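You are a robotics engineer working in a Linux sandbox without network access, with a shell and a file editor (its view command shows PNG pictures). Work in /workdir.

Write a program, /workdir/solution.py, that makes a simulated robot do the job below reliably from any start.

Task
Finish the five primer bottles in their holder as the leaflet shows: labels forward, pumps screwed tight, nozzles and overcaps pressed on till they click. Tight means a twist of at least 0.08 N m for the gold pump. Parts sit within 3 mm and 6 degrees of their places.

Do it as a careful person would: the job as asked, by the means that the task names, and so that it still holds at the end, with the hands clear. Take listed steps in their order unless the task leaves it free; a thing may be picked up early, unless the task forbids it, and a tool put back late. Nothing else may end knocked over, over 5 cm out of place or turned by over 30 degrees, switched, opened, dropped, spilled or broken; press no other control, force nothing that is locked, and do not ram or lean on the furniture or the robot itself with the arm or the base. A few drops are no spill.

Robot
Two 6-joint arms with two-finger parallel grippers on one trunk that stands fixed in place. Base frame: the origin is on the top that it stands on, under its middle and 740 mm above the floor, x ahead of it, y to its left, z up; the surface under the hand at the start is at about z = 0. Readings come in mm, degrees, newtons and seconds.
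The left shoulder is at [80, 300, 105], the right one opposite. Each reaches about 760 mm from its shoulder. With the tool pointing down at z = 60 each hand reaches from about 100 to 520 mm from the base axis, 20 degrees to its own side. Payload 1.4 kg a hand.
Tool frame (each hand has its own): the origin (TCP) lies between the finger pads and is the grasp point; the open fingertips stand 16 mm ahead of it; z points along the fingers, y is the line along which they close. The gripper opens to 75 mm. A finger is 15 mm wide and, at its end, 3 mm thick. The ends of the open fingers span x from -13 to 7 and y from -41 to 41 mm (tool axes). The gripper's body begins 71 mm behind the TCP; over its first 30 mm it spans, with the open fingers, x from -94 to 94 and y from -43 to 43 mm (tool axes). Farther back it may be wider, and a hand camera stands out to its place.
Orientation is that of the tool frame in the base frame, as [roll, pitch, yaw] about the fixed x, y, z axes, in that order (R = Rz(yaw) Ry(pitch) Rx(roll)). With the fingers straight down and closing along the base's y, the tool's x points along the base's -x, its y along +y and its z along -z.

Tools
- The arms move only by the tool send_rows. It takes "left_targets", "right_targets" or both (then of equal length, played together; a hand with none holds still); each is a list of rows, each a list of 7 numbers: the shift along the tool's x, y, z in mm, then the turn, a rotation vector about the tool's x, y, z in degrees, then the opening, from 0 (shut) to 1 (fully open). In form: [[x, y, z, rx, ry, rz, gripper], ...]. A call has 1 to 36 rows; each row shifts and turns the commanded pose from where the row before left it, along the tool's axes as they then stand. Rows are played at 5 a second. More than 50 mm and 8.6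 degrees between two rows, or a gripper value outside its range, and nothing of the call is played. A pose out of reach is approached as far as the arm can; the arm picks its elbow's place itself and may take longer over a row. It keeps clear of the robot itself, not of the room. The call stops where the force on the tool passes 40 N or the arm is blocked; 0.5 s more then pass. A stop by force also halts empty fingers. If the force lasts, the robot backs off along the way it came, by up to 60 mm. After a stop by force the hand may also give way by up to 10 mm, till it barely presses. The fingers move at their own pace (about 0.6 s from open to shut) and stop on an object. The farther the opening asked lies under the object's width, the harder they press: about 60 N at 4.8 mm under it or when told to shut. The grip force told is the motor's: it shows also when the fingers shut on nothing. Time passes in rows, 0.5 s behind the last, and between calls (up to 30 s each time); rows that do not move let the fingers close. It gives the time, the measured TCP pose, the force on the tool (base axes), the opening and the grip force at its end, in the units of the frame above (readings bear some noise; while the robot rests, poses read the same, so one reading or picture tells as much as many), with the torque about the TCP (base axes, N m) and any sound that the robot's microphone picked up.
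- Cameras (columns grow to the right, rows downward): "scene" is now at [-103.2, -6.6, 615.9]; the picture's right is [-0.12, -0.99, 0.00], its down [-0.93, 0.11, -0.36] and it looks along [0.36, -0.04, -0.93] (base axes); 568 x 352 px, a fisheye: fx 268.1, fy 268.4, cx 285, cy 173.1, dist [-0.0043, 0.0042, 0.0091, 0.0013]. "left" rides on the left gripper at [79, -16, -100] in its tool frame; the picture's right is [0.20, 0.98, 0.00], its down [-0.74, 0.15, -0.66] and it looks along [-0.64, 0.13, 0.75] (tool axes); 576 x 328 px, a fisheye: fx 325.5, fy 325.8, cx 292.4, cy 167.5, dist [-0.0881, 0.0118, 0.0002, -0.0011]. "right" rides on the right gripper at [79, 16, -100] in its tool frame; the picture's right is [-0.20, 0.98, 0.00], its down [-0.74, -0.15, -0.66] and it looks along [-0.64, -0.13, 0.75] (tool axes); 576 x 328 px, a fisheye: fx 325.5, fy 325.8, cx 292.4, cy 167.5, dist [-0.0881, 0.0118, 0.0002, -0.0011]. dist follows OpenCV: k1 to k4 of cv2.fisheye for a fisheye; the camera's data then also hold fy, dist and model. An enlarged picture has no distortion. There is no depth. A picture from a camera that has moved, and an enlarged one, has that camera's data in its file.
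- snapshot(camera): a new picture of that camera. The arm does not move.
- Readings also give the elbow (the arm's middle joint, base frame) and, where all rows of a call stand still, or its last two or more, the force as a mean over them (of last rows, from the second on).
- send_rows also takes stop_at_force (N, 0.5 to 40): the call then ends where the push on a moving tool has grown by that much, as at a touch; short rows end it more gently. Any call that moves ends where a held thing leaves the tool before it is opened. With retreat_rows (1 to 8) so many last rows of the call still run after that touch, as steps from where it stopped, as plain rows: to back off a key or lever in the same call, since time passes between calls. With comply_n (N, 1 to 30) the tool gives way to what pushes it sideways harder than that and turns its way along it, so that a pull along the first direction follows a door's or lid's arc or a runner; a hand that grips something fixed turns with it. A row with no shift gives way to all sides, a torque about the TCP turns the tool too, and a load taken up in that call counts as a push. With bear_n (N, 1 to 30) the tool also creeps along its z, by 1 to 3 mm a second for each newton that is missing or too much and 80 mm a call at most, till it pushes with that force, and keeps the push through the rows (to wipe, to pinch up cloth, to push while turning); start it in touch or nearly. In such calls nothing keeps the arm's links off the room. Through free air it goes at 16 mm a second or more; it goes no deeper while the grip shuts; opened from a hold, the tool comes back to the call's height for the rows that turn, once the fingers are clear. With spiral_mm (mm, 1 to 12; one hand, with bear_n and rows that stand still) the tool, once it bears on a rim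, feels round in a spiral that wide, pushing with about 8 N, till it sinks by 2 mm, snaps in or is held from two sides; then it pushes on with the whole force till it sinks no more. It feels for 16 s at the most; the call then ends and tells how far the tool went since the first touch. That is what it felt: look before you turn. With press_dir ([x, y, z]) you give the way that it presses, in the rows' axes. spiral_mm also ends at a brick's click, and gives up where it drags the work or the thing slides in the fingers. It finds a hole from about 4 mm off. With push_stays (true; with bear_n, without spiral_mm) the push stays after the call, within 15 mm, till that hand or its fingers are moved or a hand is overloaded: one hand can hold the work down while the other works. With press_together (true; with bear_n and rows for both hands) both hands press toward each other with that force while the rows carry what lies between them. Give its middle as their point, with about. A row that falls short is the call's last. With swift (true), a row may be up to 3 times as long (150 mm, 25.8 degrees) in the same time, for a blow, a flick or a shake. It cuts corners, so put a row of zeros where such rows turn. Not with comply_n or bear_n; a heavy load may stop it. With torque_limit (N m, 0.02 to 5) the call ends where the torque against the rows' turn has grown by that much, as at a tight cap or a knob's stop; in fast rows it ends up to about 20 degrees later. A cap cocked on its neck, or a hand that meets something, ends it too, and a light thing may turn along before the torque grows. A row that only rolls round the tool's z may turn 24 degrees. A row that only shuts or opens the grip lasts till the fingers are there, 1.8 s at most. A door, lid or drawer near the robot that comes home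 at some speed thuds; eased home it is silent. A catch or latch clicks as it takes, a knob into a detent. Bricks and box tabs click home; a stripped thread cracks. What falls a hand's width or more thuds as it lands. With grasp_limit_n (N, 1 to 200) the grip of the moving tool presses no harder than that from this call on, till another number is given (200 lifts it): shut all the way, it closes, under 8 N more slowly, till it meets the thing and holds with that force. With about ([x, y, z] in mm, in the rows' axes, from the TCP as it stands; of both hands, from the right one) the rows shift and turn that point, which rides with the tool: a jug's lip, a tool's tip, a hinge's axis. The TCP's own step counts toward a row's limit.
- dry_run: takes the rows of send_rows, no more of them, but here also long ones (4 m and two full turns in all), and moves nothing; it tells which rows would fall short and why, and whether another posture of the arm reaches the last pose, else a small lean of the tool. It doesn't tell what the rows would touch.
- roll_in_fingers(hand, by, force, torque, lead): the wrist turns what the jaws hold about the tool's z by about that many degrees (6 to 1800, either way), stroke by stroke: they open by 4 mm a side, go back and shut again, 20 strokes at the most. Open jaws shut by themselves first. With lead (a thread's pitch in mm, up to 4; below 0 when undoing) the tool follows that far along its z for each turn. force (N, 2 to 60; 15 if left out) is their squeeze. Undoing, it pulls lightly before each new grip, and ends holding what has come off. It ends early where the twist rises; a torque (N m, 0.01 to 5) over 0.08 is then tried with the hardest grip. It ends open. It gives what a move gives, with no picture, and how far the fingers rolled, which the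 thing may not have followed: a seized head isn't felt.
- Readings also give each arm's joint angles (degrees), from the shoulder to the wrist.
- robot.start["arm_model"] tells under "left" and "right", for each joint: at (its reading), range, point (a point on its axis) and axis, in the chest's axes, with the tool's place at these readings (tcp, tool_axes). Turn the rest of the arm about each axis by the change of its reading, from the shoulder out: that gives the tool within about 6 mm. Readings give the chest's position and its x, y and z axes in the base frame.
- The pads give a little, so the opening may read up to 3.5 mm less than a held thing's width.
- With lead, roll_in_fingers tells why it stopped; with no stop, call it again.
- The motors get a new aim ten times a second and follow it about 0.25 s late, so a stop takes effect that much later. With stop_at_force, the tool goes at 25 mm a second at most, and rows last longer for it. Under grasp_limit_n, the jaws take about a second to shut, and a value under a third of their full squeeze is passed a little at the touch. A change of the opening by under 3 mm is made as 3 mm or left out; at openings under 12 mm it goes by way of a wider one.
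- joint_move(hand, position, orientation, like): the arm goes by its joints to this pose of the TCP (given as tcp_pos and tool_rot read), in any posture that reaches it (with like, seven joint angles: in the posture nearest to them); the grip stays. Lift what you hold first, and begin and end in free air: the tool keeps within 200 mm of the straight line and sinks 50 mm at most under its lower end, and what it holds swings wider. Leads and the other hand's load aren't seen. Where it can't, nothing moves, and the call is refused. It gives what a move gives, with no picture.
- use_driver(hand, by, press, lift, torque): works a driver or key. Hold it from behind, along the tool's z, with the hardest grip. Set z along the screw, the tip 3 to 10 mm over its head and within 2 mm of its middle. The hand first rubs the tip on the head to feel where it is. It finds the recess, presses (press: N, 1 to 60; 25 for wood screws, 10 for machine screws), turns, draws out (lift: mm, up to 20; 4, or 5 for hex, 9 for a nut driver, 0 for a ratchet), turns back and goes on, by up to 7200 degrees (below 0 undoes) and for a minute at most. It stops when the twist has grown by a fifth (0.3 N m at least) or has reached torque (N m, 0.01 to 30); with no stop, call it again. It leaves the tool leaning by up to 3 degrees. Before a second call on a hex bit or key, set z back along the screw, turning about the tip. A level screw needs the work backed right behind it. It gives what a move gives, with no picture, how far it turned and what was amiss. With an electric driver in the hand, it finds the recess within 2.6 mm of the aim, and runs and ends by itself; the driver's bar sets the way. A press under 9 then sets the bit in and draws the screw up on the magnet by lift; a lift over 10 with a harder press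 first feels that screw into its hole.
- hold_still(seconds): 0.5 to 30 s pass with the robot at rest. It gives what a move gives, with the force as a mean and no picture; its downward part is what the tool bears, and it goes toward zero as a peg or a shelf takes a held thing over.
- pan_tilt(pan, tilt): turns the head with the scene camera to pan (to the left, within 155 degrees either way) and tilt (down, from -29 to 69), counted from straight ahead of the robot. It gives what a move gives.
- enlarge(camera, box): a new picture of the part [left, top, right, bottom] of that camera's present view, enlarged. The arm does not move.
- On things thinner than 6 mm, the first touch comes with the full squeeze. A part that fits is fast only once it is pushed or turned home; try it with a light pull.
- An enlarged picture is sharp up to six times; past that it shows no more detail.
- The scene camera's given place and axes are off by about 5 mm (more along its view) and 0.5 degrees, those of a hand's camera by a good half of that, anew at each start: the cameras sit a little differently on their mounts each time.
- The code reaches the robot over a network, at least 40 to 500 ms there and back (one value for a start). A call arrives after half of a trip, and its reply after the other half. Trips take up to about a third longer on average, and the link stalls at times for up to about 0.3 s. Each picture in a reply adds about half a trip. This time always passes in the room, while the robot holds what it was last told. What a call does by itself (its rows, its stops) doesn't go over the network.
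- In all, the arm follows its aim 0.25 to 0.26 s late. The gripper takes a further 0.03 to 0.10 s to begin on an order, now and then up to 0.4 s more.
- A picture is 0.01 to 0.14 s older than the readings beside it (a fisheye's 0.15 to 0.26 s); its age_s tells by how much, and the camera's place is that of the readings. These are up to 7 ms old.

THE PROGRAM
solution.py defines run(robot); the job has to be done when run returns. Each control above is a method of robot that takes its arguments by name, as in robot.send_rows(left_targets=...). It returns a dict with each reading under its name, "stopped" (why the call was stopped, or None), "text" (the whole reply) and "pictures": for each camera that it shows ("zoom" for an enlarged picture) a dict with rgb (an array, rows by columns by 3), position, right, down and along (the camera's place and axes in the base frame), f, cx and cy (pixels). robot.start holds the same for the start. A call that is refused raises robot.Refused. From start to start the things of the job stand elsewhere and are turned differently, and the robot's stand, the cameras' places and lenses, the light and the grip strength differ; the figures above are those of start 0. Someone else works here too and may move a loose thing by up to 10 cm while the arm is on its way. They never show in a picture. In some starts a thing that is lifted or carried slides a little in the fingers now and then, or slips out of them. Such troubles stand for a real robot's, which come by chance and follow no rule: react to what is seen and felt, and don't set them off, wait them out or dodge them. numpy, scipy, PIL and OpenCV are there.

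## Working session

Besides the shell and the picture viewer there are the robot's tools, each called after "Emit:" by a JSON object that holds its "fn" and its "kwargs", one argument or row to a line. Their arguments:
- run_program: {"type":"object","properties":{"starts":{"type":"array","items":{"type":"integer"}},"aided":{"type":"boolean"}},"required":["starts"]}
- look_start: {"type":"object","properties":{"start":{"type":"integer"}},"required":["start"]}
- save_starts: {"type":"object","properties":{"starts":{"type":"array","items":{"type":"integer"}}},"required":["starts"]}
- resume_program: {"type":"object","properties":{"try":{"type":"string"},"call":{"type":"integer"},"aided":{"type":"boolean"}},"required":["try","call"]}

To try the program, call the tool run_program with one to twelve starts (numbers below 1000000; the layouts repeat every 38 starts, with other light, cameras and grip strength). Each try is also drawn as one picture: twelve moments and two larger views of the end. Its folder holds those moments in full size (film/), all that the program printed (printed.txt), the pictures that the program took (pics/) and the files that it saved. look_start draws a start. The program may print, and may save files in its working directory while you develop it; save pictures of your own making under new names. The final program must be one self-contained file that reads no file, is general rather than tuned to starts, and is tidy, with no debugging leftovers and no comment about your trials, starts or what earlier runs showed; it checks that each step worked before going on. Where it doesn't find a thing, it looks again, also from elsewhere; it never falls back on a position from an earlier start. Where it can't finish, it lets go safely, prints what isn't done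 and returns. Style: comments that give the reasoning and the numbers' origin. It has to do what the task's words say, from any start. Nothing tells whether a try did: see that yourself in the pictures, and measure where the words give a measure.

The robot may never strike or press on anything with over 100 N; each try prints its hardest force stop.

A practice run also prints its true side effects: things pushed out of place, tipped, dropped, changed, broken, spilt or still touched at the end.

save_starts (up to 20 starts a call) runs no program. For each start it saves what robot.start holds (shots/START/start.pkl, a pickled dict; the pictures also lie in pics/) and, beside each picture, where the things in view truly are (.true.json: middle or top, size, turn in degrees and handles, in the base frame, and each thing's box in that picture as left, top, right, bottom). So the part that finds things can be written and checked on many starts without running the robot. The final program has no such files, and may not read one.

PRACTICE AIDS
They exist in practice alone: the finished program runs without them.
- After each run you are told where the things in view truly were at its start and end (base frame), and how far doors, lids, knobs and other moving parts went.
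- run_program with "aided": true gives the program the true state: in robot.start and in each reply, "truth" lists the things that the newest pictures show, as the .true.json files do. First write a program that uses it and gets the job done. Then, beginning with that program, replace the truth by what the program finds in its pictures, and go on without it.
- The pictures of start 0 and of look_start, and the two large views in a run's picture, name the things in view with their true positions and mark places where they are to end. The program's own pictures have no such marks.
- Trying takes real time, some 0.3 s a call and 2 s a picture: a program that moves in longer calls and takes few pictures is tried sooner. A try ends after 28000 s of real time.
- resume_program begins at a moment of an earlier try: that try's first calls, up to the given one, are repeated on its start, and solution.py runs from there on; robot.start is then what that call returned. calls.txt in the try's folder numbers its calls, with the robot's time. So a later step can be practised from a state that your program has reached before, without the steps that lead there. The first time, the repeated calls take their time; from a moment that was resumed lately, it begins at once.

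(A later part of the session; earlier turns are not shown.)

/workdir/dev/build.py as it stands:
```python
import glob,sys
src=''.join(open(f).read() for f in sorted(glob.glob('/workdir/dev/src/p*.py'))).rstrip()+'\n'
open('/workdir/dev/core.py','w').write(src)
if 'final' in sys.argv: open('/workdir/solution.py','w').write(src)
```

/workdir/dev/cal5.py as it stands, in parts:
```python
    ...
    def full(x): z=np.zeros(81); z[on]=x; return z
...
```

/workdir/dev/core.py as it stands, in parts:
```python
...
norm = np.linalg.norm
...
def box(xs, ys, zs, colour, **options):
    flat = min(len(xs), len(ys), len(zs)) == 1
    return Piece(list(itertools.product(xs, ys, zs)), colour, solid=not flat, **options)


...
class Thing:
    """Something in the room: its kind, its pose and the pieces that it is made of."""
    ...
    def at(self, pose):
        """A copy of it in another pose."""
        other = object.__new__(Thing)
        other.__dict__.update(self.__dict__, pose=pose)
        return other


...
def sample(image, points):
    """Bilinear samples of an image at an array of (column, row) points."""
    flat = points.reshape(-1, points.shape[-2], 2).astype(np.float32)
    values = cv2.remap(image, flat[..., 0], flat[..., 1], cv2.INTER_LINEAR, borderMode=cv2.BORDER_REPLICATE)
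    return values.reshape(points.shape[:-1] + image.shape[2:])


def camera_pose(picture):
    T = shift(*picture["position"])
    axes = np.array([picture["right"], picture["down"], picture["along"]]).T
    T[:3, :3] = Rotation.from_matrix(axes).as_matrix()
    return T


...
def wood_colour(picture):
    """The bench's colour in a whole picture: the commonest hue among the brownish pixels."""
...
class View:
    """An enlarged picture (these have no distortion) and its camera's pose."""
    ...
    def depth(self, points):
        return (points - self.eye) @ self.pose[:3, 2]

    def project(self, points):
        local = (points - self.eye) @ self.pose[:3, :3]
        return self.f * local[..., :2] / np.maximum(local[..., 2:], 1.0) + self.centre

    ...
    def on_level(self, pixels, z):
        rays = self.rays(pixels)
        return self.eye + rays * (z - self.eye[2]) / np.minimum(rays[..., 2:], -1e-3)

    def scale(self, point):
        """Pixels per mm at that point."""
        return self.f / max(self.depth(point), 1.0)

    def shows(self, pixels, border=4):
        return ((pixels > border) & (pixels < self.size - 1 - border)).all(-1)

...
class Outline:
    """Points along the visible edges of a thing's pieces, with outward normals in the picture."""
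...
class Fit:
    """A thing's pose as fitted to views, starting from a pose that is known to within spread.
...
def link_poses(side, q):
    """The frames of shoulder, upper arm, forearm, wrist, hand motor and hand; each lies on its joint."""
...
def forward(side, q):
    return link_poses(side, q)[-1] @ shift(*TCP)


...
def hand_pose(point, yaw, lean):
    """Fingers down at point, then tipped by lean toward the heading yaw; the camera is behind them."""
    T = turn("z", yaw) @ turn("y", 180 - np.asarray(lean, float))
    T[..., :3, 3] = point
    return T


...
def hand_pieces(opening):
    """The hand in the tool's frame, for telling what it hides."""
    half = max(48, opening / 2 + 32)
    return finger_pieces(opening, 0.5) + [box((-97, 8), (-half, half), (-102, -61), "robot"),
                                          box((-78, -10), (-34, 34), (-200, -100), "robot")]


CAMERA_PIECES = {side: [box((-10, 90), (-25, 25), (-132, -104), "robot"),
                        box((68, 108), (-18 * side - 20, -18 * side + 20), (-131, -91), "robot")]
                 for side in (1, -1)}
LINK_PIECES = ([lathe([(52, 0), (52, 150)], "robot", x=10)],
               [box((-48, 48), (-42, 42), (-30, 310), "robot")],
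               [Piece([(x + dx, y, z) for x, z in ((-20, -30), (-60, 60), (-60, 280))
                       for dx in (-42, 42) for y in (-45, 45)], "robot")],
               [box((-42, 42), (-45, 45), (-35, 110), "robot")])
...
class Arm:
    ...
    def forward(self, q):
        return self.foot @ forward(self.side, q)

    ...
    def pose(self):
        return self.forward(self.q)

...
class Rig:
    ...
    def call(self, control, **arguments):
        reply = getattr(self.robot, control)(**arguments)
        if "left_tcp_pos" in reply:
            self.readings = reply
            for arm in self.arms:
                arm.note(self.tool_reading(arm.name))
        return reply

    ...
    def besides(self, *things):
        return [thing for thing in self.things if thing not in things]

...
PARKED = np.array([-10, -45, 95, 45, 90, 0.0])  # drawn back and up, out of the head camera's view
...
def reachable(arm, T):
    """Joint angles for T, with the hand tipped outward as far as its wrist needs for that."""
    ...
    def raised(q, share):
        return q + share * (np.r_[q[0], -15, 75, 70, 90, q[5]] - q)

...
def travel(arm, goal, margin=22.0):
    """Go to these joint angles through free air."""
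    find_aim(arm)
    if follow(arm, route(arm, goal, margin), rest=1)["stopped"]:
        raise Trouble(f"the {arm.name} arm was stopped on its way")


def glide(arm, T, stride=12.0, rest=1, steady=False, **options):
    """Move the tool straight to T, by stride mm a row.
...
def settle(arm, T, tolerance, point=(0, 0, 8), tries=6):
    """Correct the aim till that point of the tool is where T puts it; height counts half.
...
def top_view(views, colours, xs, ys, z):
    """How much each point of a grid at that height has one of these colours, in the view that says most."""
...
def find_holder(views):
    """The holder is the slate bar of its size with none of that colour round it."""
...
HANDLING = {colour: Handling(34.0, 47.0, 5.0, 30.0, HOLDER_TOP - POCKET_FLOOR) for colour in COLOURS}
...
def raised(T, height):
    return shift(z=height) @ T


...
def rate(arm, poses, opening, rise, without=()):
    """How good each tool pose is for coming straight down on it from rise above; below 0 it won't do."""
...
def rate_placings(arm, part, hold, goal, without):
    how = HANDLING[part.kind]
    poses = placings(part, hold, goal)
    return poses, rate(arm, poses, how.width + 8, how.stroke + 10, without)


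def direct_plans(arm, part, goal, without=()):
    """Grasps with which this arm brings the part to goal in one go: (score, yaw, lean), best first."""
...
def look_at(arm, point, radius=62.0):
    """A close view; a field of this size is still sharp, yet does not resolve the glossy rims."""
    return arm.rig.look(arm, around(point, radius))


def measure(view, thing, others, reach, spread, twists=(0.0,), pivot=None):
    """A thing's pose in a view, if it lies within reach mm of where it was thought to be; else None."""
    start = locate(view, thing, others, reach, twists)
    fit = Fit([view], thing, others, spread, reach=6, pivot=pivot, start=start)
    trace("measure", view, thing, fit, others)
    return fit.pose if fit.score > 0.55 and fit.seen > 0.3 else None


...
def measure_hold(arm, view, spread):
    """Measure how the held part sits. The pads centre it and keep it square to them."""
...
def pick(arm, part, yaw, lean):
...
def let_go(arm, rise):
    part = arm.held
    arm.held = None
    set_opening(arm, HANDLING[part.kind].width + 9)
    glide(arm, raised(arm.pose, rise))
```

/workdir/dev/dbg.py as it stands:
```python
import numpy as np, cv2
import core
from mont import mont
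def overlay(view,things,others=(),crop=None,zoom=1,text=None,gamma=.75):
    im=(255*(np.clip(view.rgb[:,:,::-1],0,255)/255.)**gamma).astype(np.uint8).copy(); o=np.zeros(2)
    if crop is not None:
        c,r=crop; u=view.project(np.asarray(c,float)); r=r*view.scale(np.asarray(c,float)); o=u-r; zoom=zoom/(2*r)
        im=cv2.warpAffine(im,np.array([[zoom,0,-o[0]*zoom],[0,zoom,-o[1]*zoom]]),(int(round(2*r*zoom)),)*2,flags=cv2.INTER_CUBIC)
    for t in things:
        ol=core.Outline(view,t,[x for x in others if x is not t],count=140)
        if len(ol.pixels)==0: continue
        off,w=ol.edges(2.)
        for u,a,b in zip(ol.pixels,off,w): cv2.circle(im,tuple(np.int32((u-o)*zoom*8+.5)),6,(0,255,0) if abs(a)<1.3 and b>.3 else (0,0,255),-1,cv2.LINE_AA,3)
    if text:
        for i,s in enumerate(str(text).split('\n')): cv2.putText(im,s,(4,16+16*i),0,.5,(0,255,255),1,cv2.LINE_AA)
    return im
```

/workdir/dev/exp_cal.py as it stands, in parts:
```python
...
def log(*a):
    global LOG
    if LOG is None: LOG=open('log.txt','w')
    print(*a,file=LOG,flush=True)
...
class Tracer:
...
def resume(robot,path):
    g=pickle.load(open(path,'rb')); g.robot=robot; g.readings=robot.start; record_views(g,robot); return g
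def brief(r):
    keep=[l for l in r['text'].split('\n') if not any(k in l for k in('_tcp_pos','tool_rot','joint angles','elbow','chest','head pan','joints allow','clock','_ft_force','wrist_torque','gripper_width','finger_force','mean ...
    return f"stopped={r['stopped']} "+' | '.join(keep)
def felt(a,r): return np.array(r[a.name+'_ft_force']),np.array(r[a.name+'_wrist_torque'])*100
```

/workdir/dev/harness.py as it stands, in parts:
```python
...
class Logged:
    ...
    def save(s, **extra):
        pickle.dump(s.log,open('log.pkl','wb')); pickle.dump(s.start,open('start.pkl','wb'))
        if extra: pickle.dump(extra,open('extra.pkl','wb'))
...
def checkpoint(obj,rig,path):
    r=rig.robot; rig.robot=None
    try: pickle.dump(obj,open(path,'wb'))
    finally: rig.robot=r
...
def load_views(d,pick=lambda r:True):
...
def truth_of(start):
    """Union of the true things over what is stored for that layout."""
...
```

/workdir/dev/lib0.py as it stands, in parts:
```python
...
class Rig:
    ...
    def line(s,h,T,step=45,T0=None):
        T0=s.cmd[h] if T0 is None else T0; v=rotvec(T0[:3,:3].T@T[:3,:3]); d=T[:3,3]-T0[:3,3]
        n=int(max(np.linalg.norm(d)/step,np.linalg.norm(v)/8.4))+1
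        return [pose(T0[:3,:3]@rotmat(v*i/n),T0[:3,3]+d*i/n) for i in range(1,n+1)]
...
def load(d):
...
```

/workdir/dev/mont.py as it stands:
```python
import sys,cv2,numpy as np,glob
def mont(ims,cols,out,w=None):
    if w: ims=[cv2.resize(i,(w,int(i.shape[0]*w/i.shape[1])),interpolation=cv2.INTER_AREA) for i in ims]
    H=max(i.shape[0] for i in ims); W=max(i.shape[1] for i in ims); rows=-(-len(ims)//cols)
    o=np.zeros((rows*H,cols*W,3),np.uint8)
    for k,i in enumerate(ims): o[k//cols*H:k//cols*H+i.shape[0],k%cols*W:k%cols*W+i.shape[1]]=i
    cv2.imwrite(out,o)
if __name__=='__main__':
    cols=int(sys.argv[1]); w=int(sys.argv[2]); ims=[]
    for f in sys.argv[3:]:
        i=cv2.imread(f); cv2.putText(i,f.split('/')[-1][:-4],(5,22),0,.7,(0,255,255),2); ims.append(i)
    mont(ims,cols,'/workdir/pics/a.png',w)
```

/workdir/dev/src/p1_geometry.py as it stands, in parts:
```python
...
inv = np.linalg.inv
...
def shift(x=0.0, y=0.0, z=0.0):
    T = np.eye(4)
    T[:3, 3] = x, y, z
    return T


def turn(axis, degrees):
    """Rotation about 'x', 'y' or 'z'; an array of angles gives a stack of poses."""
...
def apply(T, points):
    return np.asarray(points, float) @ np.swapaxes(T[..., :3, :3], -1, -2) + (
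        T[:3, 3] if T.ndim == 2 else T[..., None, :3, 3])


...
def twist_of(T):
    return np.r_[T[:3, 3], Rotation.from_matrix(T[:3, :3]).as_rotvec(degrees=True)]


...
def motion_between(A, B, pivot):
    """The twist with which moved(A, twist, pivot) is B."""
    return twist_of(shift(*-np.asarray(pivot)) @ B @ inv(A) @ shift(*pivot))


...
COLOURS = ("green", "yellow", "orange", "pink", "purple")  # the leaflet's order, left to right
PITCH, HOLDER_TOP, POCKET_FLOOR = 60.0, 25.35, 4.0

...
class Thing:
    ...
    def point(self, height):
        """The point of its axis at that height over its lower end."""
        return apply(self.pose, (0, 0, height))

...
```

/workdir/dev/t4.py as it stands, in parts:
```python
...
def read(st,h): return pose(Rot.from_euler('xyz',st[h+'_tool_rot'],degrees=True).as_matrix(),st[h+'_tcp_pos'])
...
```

```bash
cd /workdir/dev; sed -i 's/60.0, 25.35, 4.0/60.0, 25.35, 6.0/' src/p1_geometry.py; python build.py
cat > ../solution.py <<'EOF'
import sys; sys.path.insert(0,'/workdir/dev')
from exp_cal import *
def run(robot):
    robot=Logged(robot); st=int(os.getcwd().split('start')[-1]); robot.views=[]
    try:
        g=resume(robot,f'/workdir/runs/015_start{st}/rig2.pkl'); tr=Tracer(g,robot); last=None
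        B=[[p for p in g.parts if p.kind==k][0] for k in COLOURS]
        for i,b in enumerate(B): b.pose=g.H.pose@shift(0,120-60*i,POCKET_FLOOR)
        pumps=[p for p in g.parts if p.kind=='pump']; free=list(B); how=HANDLING['pump']
        for n in range(2):
            plans=[(pl[0],pl[1],pl[2],a,p,b) for a in g.arms for p in pumps for b in free for pl in direct_plans(a,p,b.pose@shift(z=14),[b])[:1]]
            sc,yaw,lean,a,p,b=max(plans,key=lambda x:x[0]); pumps.remove(p); free.remove(b)
            log('==',b.kind,a.name,round(yaw),lean,sc,'pump at',p.middle,p.axis)
            if last and last is not a: travel(last,PARKED)
            last=a; pick(a,p,yaw,lean)
            goal=b.pose@shift(z=14); poses,scores=rate_placings(a,p,a.hold,goal,[p,b]); k=scores.argmax(); spin=turn('z',10*k)
            travel(a,reachable(a,raised(poses[k],62+15)),15); glide(a,raised(poses[k],62+8))
            v=look_at(a,b.point(105),95); measure_hold(a,v,(1,.3,1.5,.7,3,1))
            bp=measure(v,b,g.besides(b),4,(2,2,1,.3,.3,1)); b0=b.pose
            if bp is not None: goal=shift(*apply(bp,(0,0,75))-b.point(75))@goal
            T=goal@spin@inv(a.hold); settle(a,raised(T,62+6),1.,point=a.hold[:3,3])
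            r=glide(a,raised(T,25),stride=6,steady=True,stop_at_force=8); log('  mid',twist_of(inv(goal@spin)@p.pose),felt(a,r),brief(r))
            settle(a,raised(T,25),1.,point=apply(a.hold,(0,0,45)))
            v=look_at(a,b.point(80),75); measure_hold(a,v,(1,.3,1.5,.7,3,1))
            r=glide(a,raised(T,-10),stride=4,steady=True,stop_at_force=8); log('  in',twist_of(inv(goal@spin)@p.pose),felt(a,r),brief(r))
            v=look_at(a,b.point(70),62); measure_hold(a,v,(1,.3,1.5,.7,3,1)); log('  held at',twist_of(inv(b.pose@spin)@p.pose))
            let_go(a,25)
            def seat(a):
                v=look_at(a,b.point(65),70); bp=measure(v,b,g.besides(b),3,(2,2,1,.3,.3,1)); pp=measure(v,p,g.besides(p),4,(2,2,4,3,3,.1),pivot=p.point(60))
                if bp is not None and pp is not None: d=inv(bp)@pp; log('  seat',apply(d,(0,0,60))-(0,0,60),'tilt',d[:2,2]*57.3); p.pose=b.pose@d
            seat(a)
            yaws=np.arange(0,360,10); poses=hand_pose(np.r_[b.pose[:2,3],p.point(62)[2]],yaws,0*yaws)@shift(z=-8)
            best=max(((rate(x,poses,45,15,[p,b]),x) for x in g.arms),key=lambda e:e[0].max()); k=best[0].argmax(); x=best[1]; log('  screw with',x.name,yaws[k],best[0].max())
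            if x is not a: travel(a,PARKED)
            last=a=x; a.opening=45; travel(a,reachable(a,raised(poses[k],45)),15); seat(a)
            v=look_at(a,b.point(65),70); bp=measure(v,b,g.besides(b),3,(2,2,1,.3,.3,1)); T=shift(*(apply(bp,(0,0,70))-b.point(70)))@poses[k]
            glide(a,T,stride=6); settle(a,T,.7); z0=a.pose[2,3]
            for j in range(3):
                r=g.call('roll_in_fingers',hand=a.name,by=720,force=15,torque=0.15,lead=2.5); a.aim,a.aim_known=a.read,False; a.opening=a.width
                log('  roll',r['clock'],'dz',a.pose[2,3]-z0,motion_between(T,a.pose,T[:3,3]),a.width,felt(a,r),brief(r)); seat(a)
                if 'twist' in r['text'] or r['stopped']: break
            a.opening=45; glide(a,raised(T,15)); glide(a,a.forward(reachable(a,raised(T,45)))); seat(a)
        travel(last,PARKED); log('checkpoint',robot.n); checkpoint(g,g,'rig3.pkl')
    finally: robot.save(views=robot.views)
EOF
python -c "import ast;ast.parse(open('/workdir/solution.py').read())"
```

```text
(no output)
```

Emit:
{"fn": "resume_program", "kwargs": {
  "try": "015_start0",
  "call": 190
}}

```text
start 0: the program crashed; ended at 344 s after 2 calls; force stops 0; side effects: none; picture: runs/016_start0/film.png
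truly, at the start (base frame, mm): green primer bottle middle [292.0, 362.0, 38.0], turned 12.0 degrees; yellow primer bottle middle [423.0, 209.0, 38.0], turned 169.0 degrees; orange primer bottle middle [285.0, 285.0, 38.0], turned 2.0 degrees; pink primer bottle middle [209.0, 177.0, 38.0], turned -145.0 degrees; purple primer bottle middle [417.0, -66.0, 38.0], turned 22.0 degrees; gold pump middle [429.0, -19.0, 13.0], turned 13.0 degrees; white nozzle middle [213.0, 310.0, 7.0], turned -11.0 degrees; round overcap middle [145.0, -9.0, 15.0], turned -153.0 degrees; gold pump middle [483.0, -159.0, 12.0], turned 132.0 degrees; round overcap middle [172.0, -327.0, 15.0], turned -60.0 degrees; gold pump middle [150.0, -191.0, 12.0], turned 175.0 degrees; round overcap middle [317.0, -298.0, 15.0], turned -124.0 degrees; gold pump middle [529.0, -294.0, 12.0], turned -41.0 degrees; round overcap middle [238.0, -41.0, 15.0], turned -56.0 degrees; gold pump middle [240.0, -294.0, 12.0], turned -46.0 degrees; white nozzle middle [359.0, 227.0, 7.0], turned -113.0 degrees
truly, at the end (base frame, mm): green primer bottle middle [301.0, 120.0, 44.0], turned -90.0 degrees; yellow primer bottle middle [301.0, 60.0, 44.0], turned 90.0 degrees; orange primer bottle middle [301.0, 0.0, 44.0], turned 90.0 degrees; pink primer bottle middle [301.0, -60.0, 44.0], turned -90.0 degrees; purple primer bottle middle [301.0, -120.0, 44.0], turned 90.0 degrees; gold pump middle [429.0, -19.0, 13.0], turned 13.0 degrees; white nozzle middle [213.0, 310.0, 7.0], turned -11.0 degrees; round overcap middle [145.0, -9.0, 15.0], turned -153.0 degrees; gold pump middle [483.0, -159.0, 12.0], turned 132.0 degrees; white nozzle middle [230.0, 103.0, 7.0], turned -93.0 degrees; round overcap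 middle [172.0, -327.0, 15.0], turned -60.0 degrees; gold pump middle [150.0, -191.0, 12.0], turned 175.0 degrees; white nozzle middle [104.0, -122.0, 7.0], turned -68.0 degrees; round overcap middle [317.0, -298.0, 15.0], turned -124.0 degrees; white nozzle middle [155.0, 161.0, 7.0], turned 89.0 degrees; round overcap middle [238.0, -41.0, 15.0], turned -56.0 degrees
Traceback (most recent call last):
  File "solution.py", line 15, in run
    last=a; pick(a,p,yaw,lean)
            ~~~~^^^^^^^^^^^^^^
  File "/workdir/dev/core.py", line 1311, in pick
    inspect(arm, part, 12.0)
    ~~~~~~~^^^^^^^^^^^^^^^^^
  File "/workdir/dev/core.py", line 1285, in inspect
    raise Trouble(f"the {part.kind} is not where it was seen")
core.Trouble: the pump is not where it was seen
```

```bash
cd /workdir; cat runs/016_start0/log.txt; ls runs/016_start0/dbg; cp runs/016_start0/dbg/*.jpg pics/a.jpg
```

```text
== green right -74 -16 30.839999999999996 pump at [428.3 -18.7  13. ] [ 0.3 -1.   0. ]
  [2] measure pump score 0.11 seen 0.75 moved [ 2.9 -3.7  0.   0.   0.   6.5]
0002_0.jpg
```

View /workdir/pics/a.jpg

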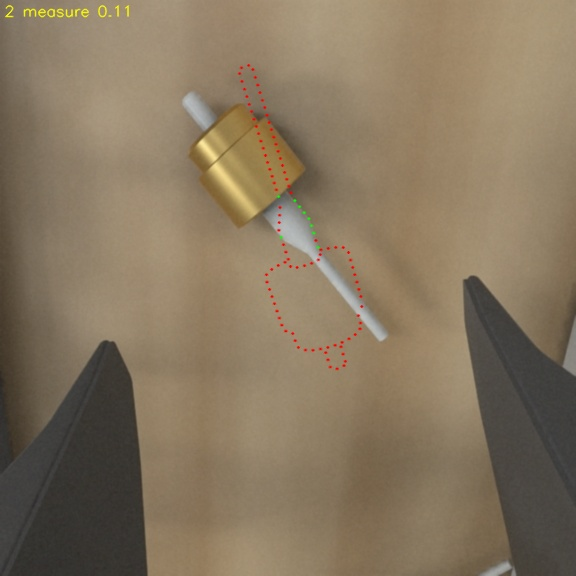

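```bash
cd /workdir/dev; python - <<'EOF'
from exp_cal import *
from mont import mont
V,X=load_views('../runs/015_start7',lambda r:r['tag']=='survey' and r['name']=='scene')
print([(v.size,round(v.scale(v.on_level(v.centre,0)),2)) for v in V])
mont([overlay(v,[],gamma=.85) for v in V[:6]],3,'../pics/a.png')
EOF
```

```text
[(array([568, 568]), np.float64(1.95)), (array([568, 568]), np.float64(1.81)), (array([568, 568]), np.float64(1.56)), (array([568, 568]), np.float64(1.23)), (array([568, 568]), np.float64(1.94)), (array([568, 568]), np.float64(1.82))]
```

View /workdir/pics/a.png

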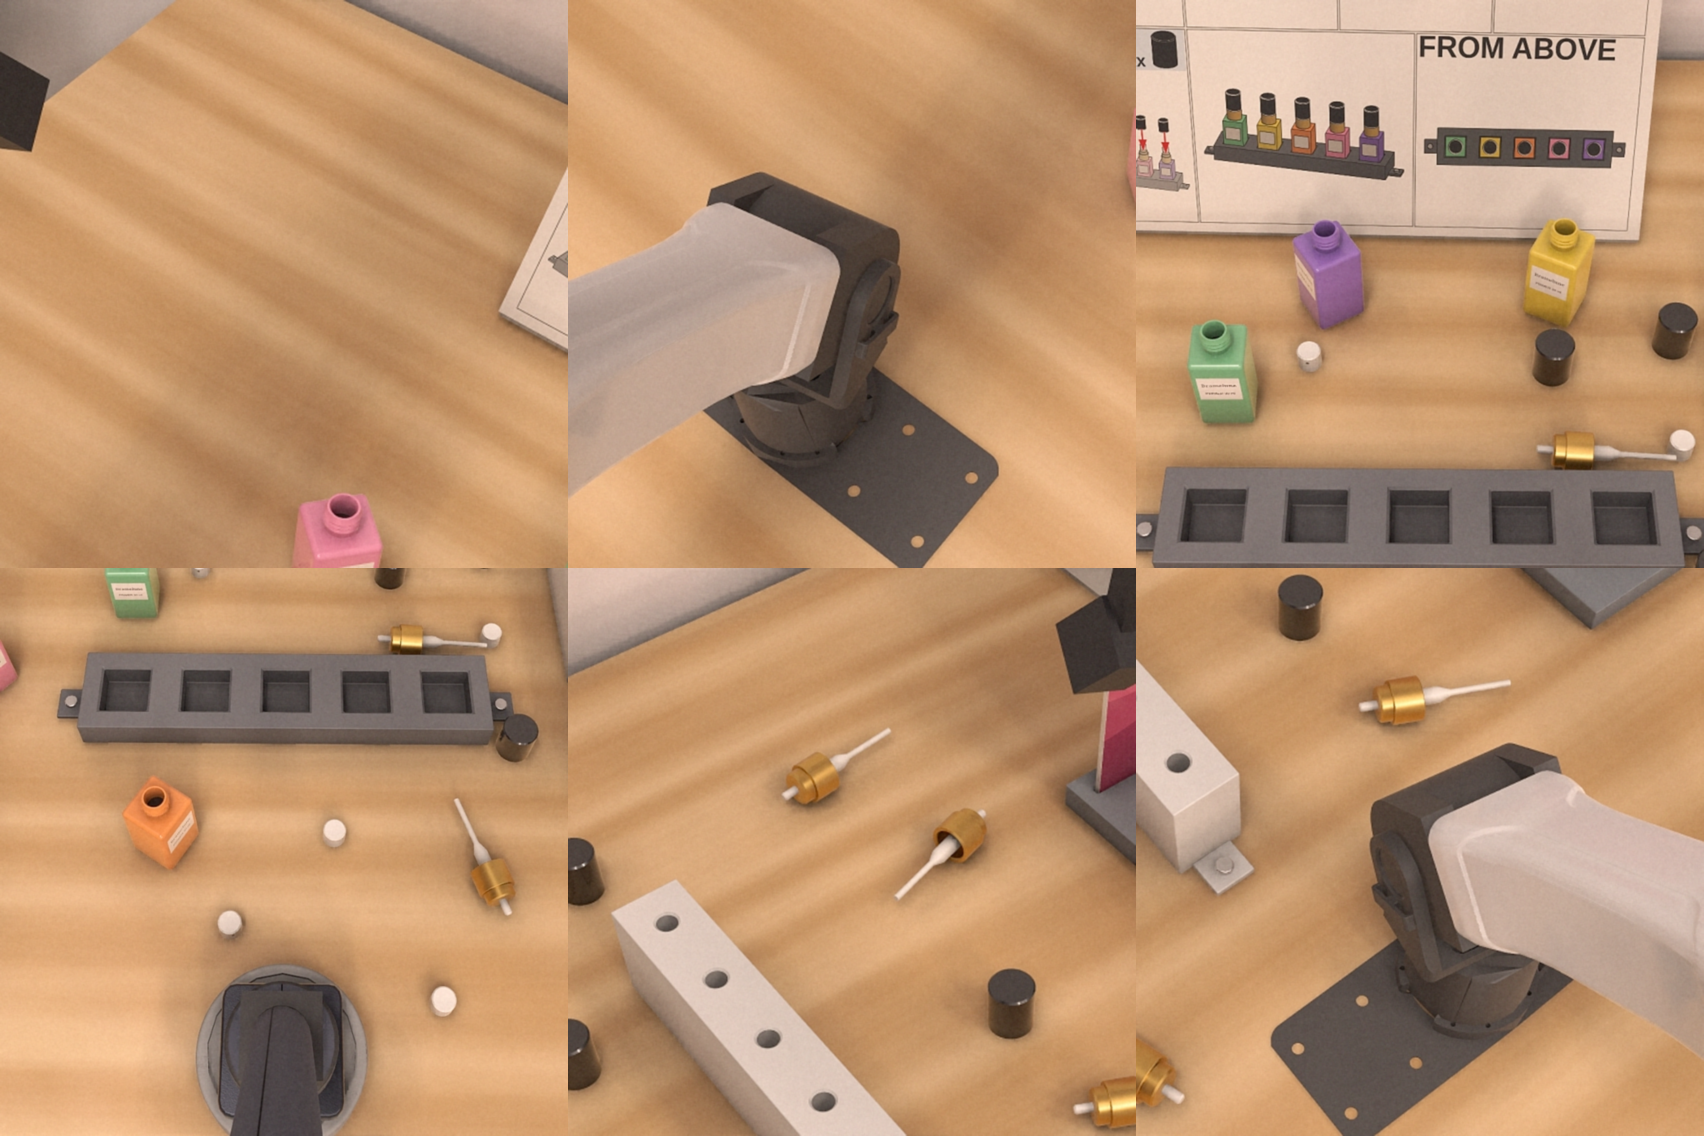

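View /workdir/pics/l1.png

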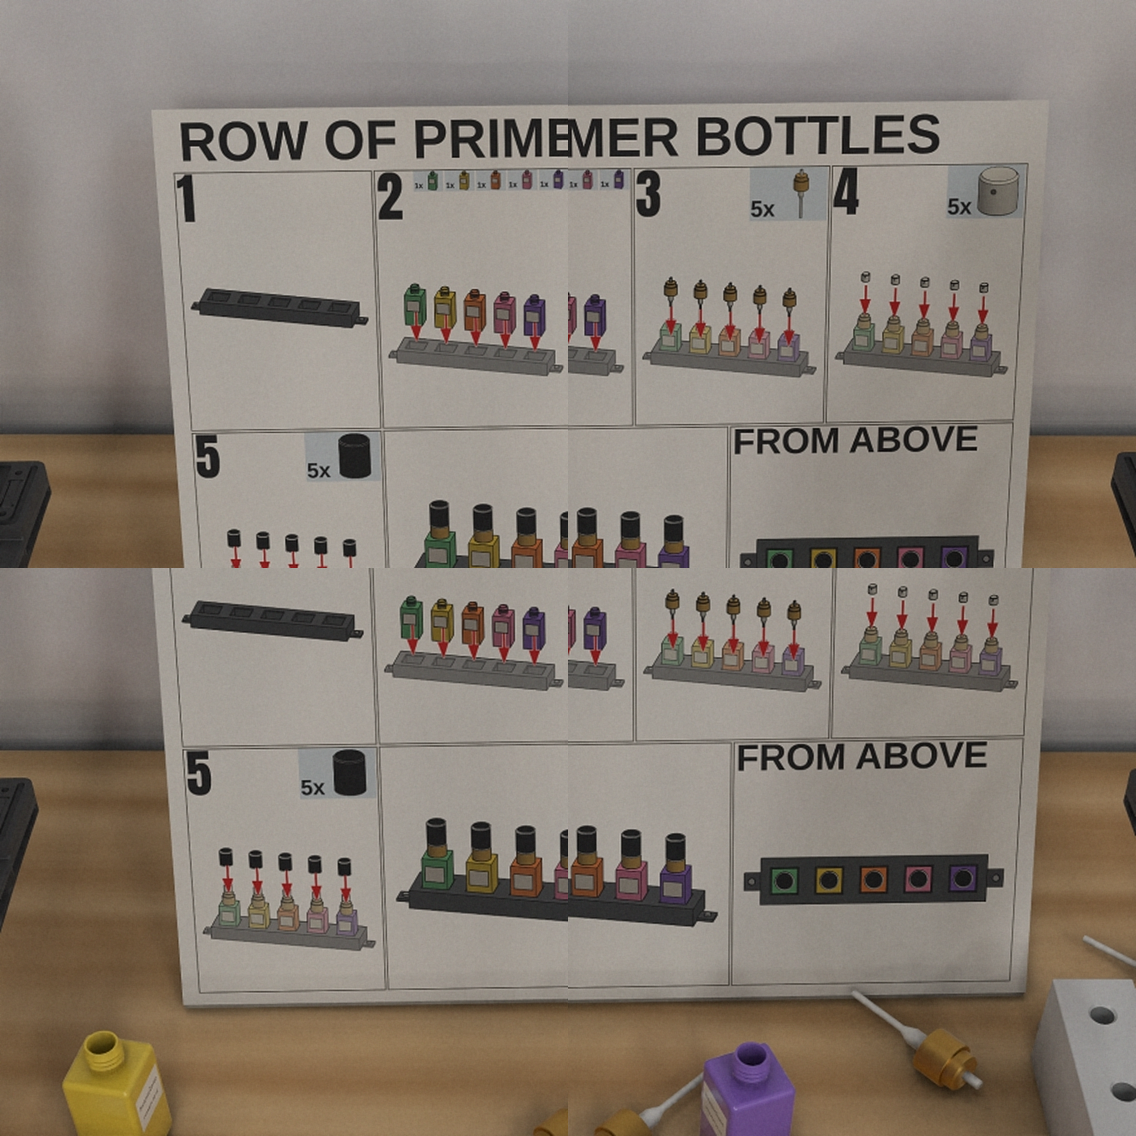

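```bash
cd /workdir; python - <<'EOF'
import json,glob
t=json.load(open(glob.glob('shots/0/pics/*scene.true.json')[0])); print({k:v for k,v in t.items() if k!='things'}); 
seen=set()
for x in t['things']:
    k=x['name'].split()[-1]
    if k not in seen: seen.add(k); print(x)
EOF
ls start0 start0/pics; ls runs | tr '\n' ' '
```

```text
{'time_s': 0.0}
{'name': 'green primer bottle', 'centre': [292.0, 362.0, 38.0], 'size': [34.0, 34.0, 76.0], 'yaw': 12.0, 'tilt': 0, 'foot_top_z': [0.0, 76.0], 'box': [129, 120, 151, 145]}
{'name': 'gold pump', 'centre': [429.0, -19.0, 13.0], 'size': [25.0, 25.0, 86.0], 'yaw': 13.0, 'tilt': 90, 'foot_top_z': [0.0, 25.0], 'box': [260, 72, 279, 89]}
{'name': 'white nozzle', 'centre': [213.0, 310.0, 7.0], 'size': [16.0, 16.0, 14.0], 'yaw': -11.0, 'tilt': 0, 'foot_top_z': [0.0, 14.0], 'box': [153, 156, 160, 164]}
{'name': 'round overcap', 'centre': [145.0, -9.0, 15.0], 'size': [26.0, 26.0, 30.0], 'yaw': -153.0, 'tilt': 0, 'foot_top_z': [0.0, 30.0], 'box': [271, 162, 281, 176]}
start0:
pics

start0/pics:
000_left.json
000_left.png
000_right.json
000_right.png
000_scene.json
000_scene.png
002_start1 003_start0 004_start0 005_start0 005_start1 005_start2 005_start3 005_start4 005_start5 006_start0 006_start1 006_start2 006_start3 007_start0 008_start10 008_start11 008_start13 008_start15 008_start17 008_start18 008_start6 008_start7 008_start8 008_start9 009_start0 010_start0 010_start1 011_start0 011_start1 011_start15 011_start7 012_start0 012_start1 012_start3 012_start7 013_start0 013_start1 013_start3 013_start7 014_start0 014_start1 014_start3 014_start7 015_start0 015_start1 015_start3 015_start7 016_start0 
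```

```bash
cd /workdir/dev; cat >> dbg.py <<'EOF'
def wire(im,view,things,col=(255,255,0)):
    for t in things:
        for p in t.pieces:
            c=core.apply(t.pose,p.corners)
            if view.depth(c).min()<30: continue
            h=cv2.convexHull(view.project(c).astype(np.float32)); cv2.polylines(im,[np.int32(np.clip(h,-5000,5000))],True,col,1,cv2.LINE_AA)
    return im
def topview(views,xs,ys,z=0):
    pts=np.stack([*np.meshgrid(xs,ys,indexing='ij'),np.full((len(xs),len(ys)),z)],-1); out=np.zeros(pts.shape,np.float32); best=np.full(pts.shape[:2],1e9)
    for v in views:
        px=v.project(pts); d=np.linalg.norm(px-v.size/2,axis=-1)+1e9*~v.shows(px,1); m=d<best; out[m]=core.sample(v.rgb,px)[m]; best=np.minimum(best,d)
    return np.ascontiguousarray(np.clip(out,0,255).astype(np.uint8)[::-1,::-1,::-1])
EOF
cat > t22.py <<'EOF'
from exp_cal import *
from dbg import *
V,X=load_views('../runs/015_start7',lambda r:r['tag']=='survey' and r['name']=='scene')
xs=np.arange(-120,700,1.);ys=np.arange(-750,700,1.); im=topview(V[:6],xs,ys)
for x in range(-100,700,50): cv2.line(im,(0,int(xs[-1]-x)),(2000,int(xs[-1]-x)),(255,255,255) if x%100==0 else (160,160,160),1); cv2.putText(im,str(x),(0,int(xs[-1]-x)),0,.45,(0,255,255))
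for y in range(-700,700,50): cv2.line(im,(int(ys[-1]-y),0),(int(ys[-1]-y),2000),(255,255,255) if y%100==0 else (160,160,160),1); cv2.putText(im,str(y),(int(ys[-1]-y),14),0,.4,(0,255,255))
cv2.imwrite('../pics/a.png',im)
EOF
python t22.py
```

```text
(no output)
```

View /workdir/pics/a.png

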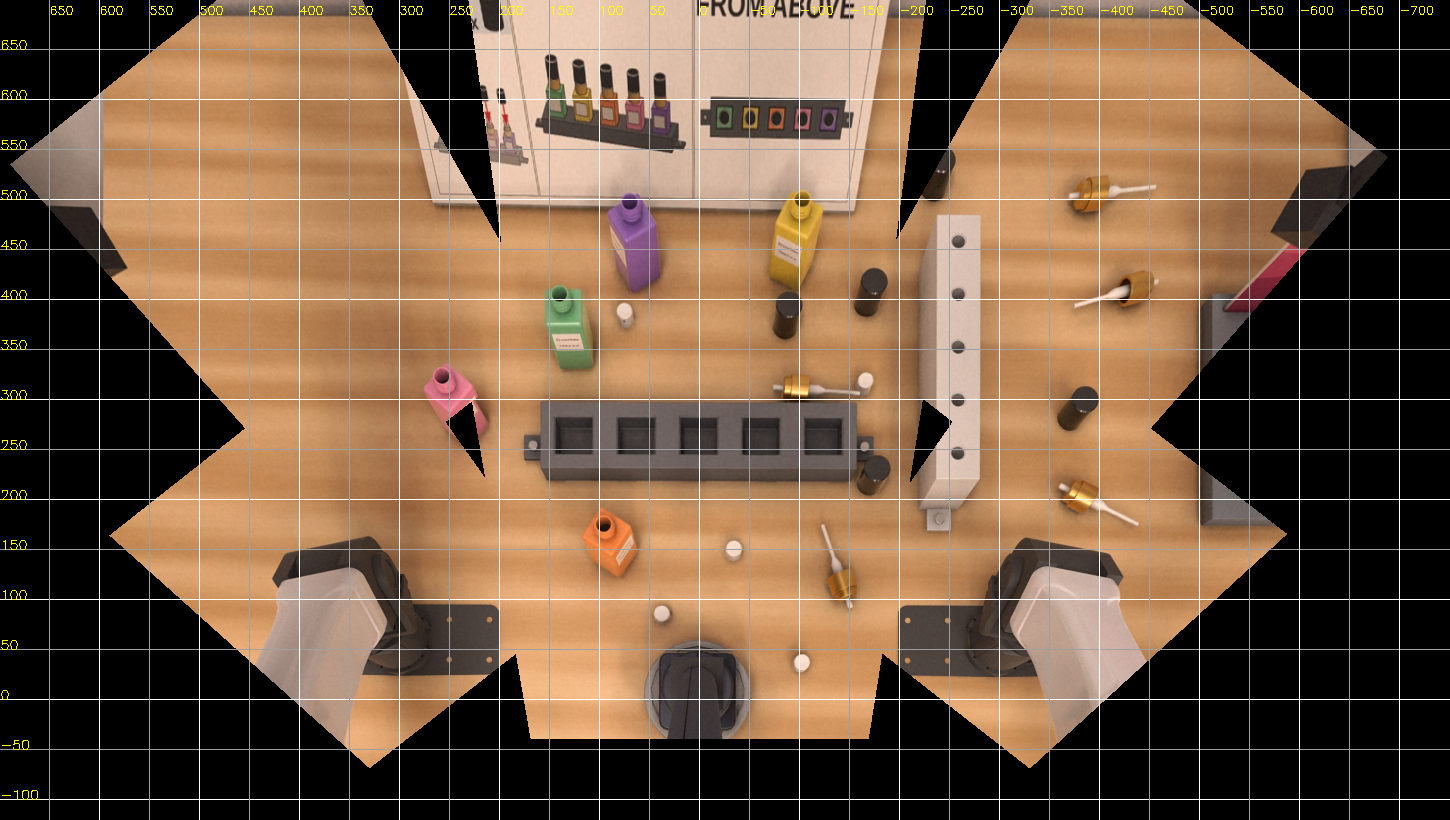

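```bash
cd /workdir/dev; sed -n 1,200p lib0.py | grep -n "def load" -A14; cat > old.py <<'EOF'
"""Views of the early survey runs."""
from exp_cal import *
import lib0
RUNS={**{s:f'../runs/005_start{s}' for s in range(6)},**{s:f'../runs/008_start{s}' for s in (6,7,8,9,10,11,13,15,17,18)}}
def old_views(s):
    P=lib0.load(RUNS[s]); return P
EOF
python - <<'EOF'
from old import *
for s in (0,8):
    P=old_views(s); print(s,[(p.get('cam'),p['rgb'].shape,round(p['f'])) for p in P]); print(P[1].keys())
EOF
```

```text
86:def load(d):
87-    import glob
88-    files=[f for f in sorted(glob.glob(d+'/pics/*.png')) if '/000_' not in f]
89-    log=pickle.load(open(d+'/log.pkl','rb')); out=[]
90-    for e in log:
91-        for c,p in e['pics'].items():
92-            p=dict(p); p['rgb']=cv2.imread(files[len(out)])[:,:,::-1].copy(); p['cam']=e['args'].get('camera',c); p['n']=e['n']; p['state']=e['state']; p['truth']=e['reply'].get('truth'); p['zoom']=c=='zoom'; out.append(p)
93-    return out
0 [('scene', (352, 568, 3), 268), ('scene', (568, 568, 3), 599), ('scene', (568, 568, 3), 793), ('scene', (568, 568, 3), 599), ('scene', (568, 568, 3), 658), ('scene', (568, 568, 3), 803), ('scene', (568, 568, 3), 658)]
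dict_keys(['position', 'right', 'down', 'along', 'f', 'cx', 'cy', 'age_s', 'rgb', 'cam', 'n', 'state', 'truth', 'zoom'])
8 [('scene', (352, 568, 3), 268), ('scene', (568, 568, 3), 790), ('scene', (568, 568, 3), 802), ('scene', (352, 568, 3), 268), ('scene', (568, 568, 3), 808), ('scene', (568, 568, 3), 782), ('scene', (352, 568, 3), 268), ('scene', (568, 568, 3), 790), ('scene', (568, 568, 3), 802)]
dict_keys(['position', 'right', 'down', 'along', 'f', 'cx', 'cy', 'age_s', 'rgb', 'cam', 'n', 'state', 'truth', 'zoom'])
```

```bash
cd /workdir/dev; cat > old.py <<'EOF'
"""Views of the early survey runs."""
from exp_cal import *
import lib0
RUNS={**{s:f'../runs/005_start{s}' for s in range(6)},**{s:f'../runs/008_start{s}' for s in (6,7,8,9,10,11,13,15,17,18)}}
def old_views(s):
    P=lib0.load(RUNS[s]); wood=wood_colour(P[0]); V=[]
    for p in P:
        if not p['zoom']: continue
        parts=[]
        for name,side in(('left',1),('right',-1)):
            q=np.delete(p['state'][name+'_joint angles'],2)
            parts+=[Thing('robot',forward(side,q),hand_pieces(75)+CAMERA_PIECES[side])]+[Thing('robot',f,x) for f,x in zip(link_poses(side,q),LINK_PIECES)]
        V.append(View(p,camera_pose(p),wood,parts))
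    return V
EOF
cat > t22.py <<'EOF'
from old import *
from dbg import *
ims=[]
for s in RUNS:
    V=old_views(s); H=find_holder(V); c=H.pose[:2,3]
    xs=c[0]+np.arange(-160,460,3.);ys=c[1]+np.arange(-800,660,3.); im=topview(V,xs,ys)
    for x in (200,250): cv2.line(im,(0,int((460-x)/3)),(2000,int((460-x)/3)),(255,255,0),1)
    for y in (-500,-200,200,600): cv2.line(im,(int((660-y)/3),0),(int((660-y)/3),2000),(255,255,0),1)
    cv2.putText(im,f'{s} {c}',(5,200),0,.5,(0,255,255)); ims.append(im)
mont(ims,3,'../pics/a.png')
EOF
python t22.py
```

```text
(no output)
```

View /workdir/pics/a.png

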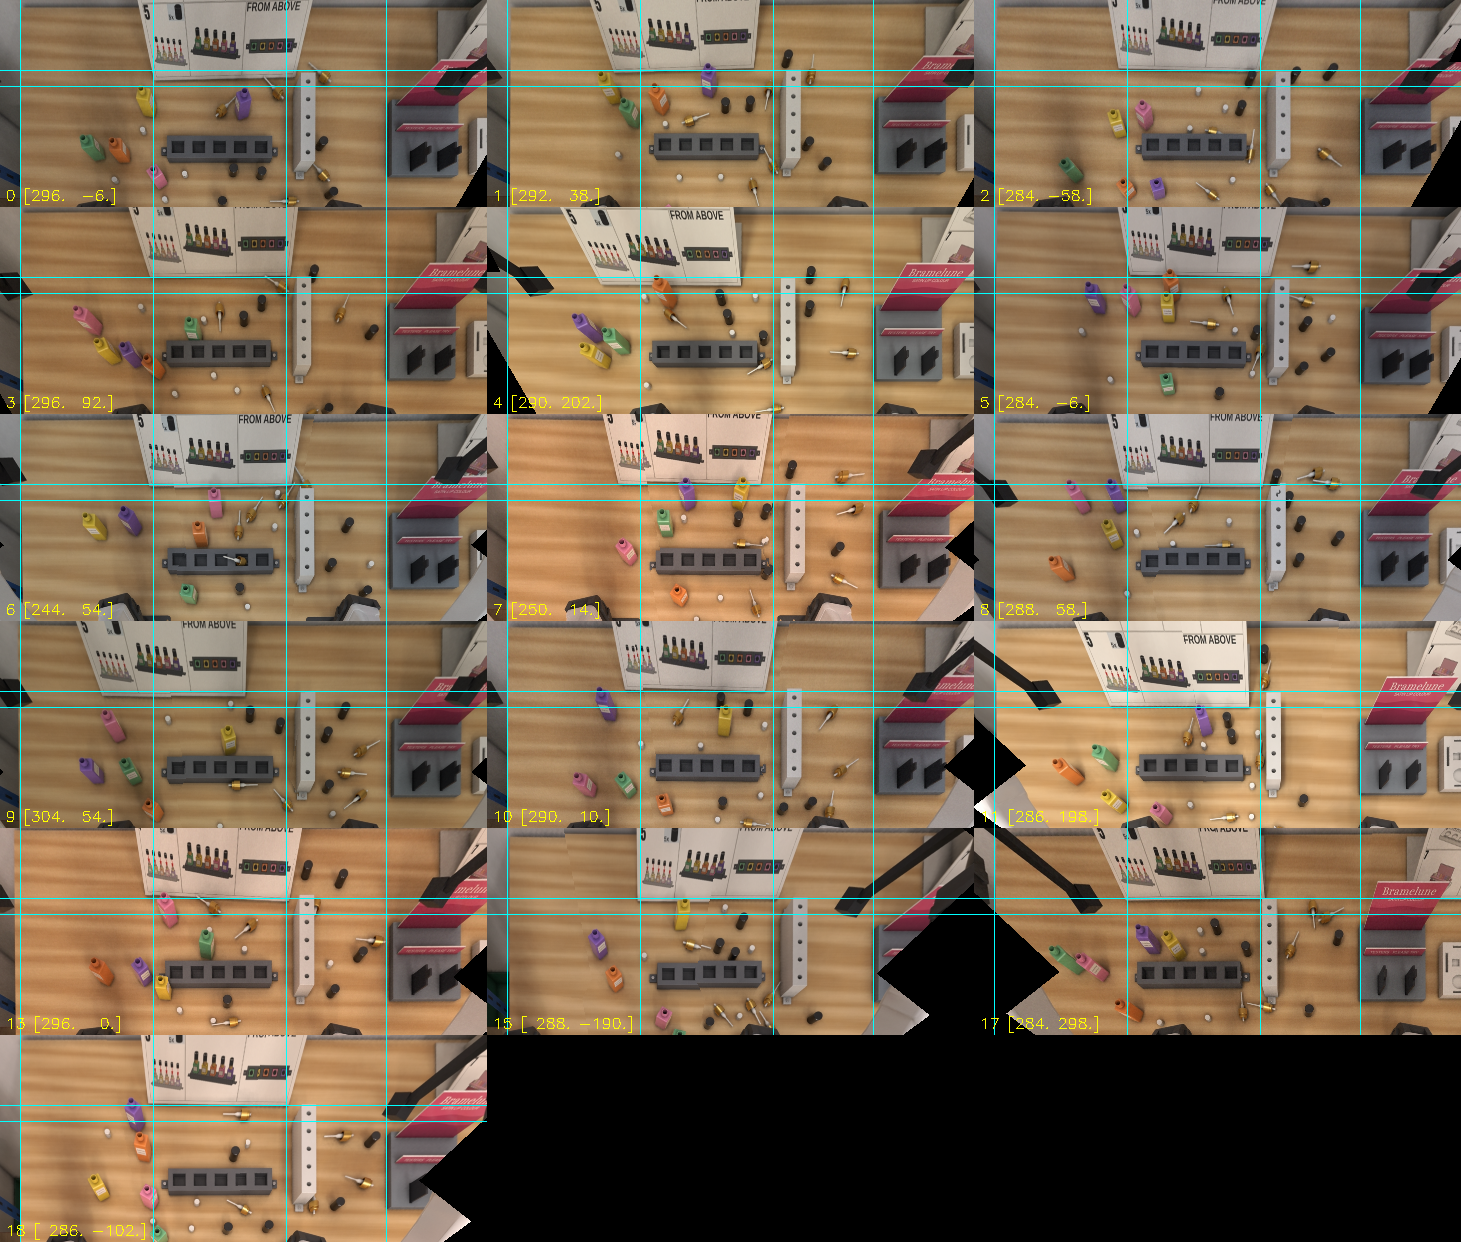

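```bash
cd /workdir/dev; cat > t23.py <<'EOF'
from old import *
from dbg import *
ims=[]
def board(w=210,h=330): return [box((0,4),(-w,w),(0,h),'white')]
for s in list(RUNS)[:12]:
    V=old_views(s); H=find_holder(V); 
    L=Thing('leaflet',H.pose@shift(235,60)@turn('y',15),board())
    v=max(V,key=lambda v:len(Outline(v,L,[]).pixels))
    xs=H.pose[0,3]+np.arange(150,330,2.);ys=H.pose[1,3]+np.arange(-330,470,2.)
    w=top_view(V,('white',),xs,ys,0); S=cv2.boxFilter(w,-1,(210,7),borderType=cv2.BORDER_CONSTANT)
    sc=S[8:]-S[:-8]; i,j=np.unravel_index(sc.argmax(),sc.shape); L.pose=shift(xs[i+4],ys[j])@turn('y',15)
    f=Fit(V,L,[],(8,8,.01,.01,4,3),reach=14,pivot=L.pose[:3,3]); f=Fit(V,L.at(f.pose),[],(8,8,.01,.01,4,3),reach=6,pivot=L.pose[:3,3])
    print(s,twist_of(inv(H.pose)@L.pose),twist_of(inv(H.pose)@f.pose),round(sc.max(),2),round(f.score,2))
    ims.append(overlay(v,[L.at(f.pose)],[]))
mont(ims[:8],4,'../pics/a.png',400)
EOF
python t23.py
```

```text
0 [222.  -8.   0.   0.  15.   0.] [223.3 -14.   -0.   -0.2  26.4   1.5] 0.82 0.71
1 [246.  74.   0.   0.  15.   0.] [248.5  68.8  -0.   -0.3  30.4   2.3] 0.69 0.89
2 [248.  14.   0.   0.  15.   0.] [249.2  16.1  -0.    0.2  30.6  -1.6] 0.83 0.77
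3 [250.   2.   0.   0.  15.   0.] [251.3  -1.1  -0.   -0.1  28.8   0.6] 0.88 0.86
4 [224. 110.   0.   0.  15.   0.] [225.5 107.5  -0.    0.1  30.3  -0.5] 0.8 0.86
5 [252. -20.   0.   0.  15.   0.] [253.7 -19.   -0.    0.1  29.3  -0.7] 0.82 0.79
6 [238.   4.   0.   0.  15.   0.] [239.7  -2.7   0.    0.2  19.5  -1.3] 0.86 0.28
7 [248.  50.   0.   0.  15.   0.] [251.2  42.9  -0.1  -0.2  19.6   1.6] 0.72 0.26
8 [238.   4.   0.   0.  15.   0.] [240.3  -2.    0.   -0.4  29.6   2.7] 0.74 0.39
9 [232. 136.   0.   0.  15.   0.] [234.5 133.3  -0.    0.   19.2  -0. ] 0.88 0.66
10 [250.  34.   0.   0.  15.   0.] [255.   33.    0.   -0.1  24.4   0.7] 0.85 0.43
11 [202.  44.   0.   0.  15.   0.] [204.8  44.1  -0.   -0.   31.7  -0.2] 0.88 0.69
```

```bash
cd /workdir/dev; python - <<'EOF'
from exp_cal import *
for s in range(20):
    T=truth_of(s); odd=[(t['name'].split()[-1],t['centre'],t['tilt'],t['foot_top_z']) for t in T if (t['tilt']!=(90 if 'pump' in t['name'] else 0) and abs(t['tilt']-(90 if 'pump' in t['name'] else 0))>1) or t['foot_top_z'][0]>0.6]
    print(s,len(T),odd)
EOF
```

```text
0 19 []
1 19 []
2 17 [('pump', [298.0, -218.0, 21.0], 110, [-8.0, 49.0])]
3 19 []
4 17 []
5 16 []
6 18 [('pump', [244.0, 7.0, 34.0], 129, [-5.0, 74.0])]
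7 18 []
8 17 []
9 18 []
10 18 []
11 18 [('pump', [581.0, -22.0, 12.0], 88, [-7.0, 31.0])]
12 16 []
13 17 []
14 16 []
15 18 [('pump', [193.0, -336.0, 12.0], 88, [-7.0, 31.0]), ('pump', [182.0, -246.0, 12.0], 88, [-7.0, 31.0])]
16 16 []
17 17 []
18 18 []
19 16 [('pump', [473.0, -265.0, 12.0], 88, [-7.0, 31.0])]
```

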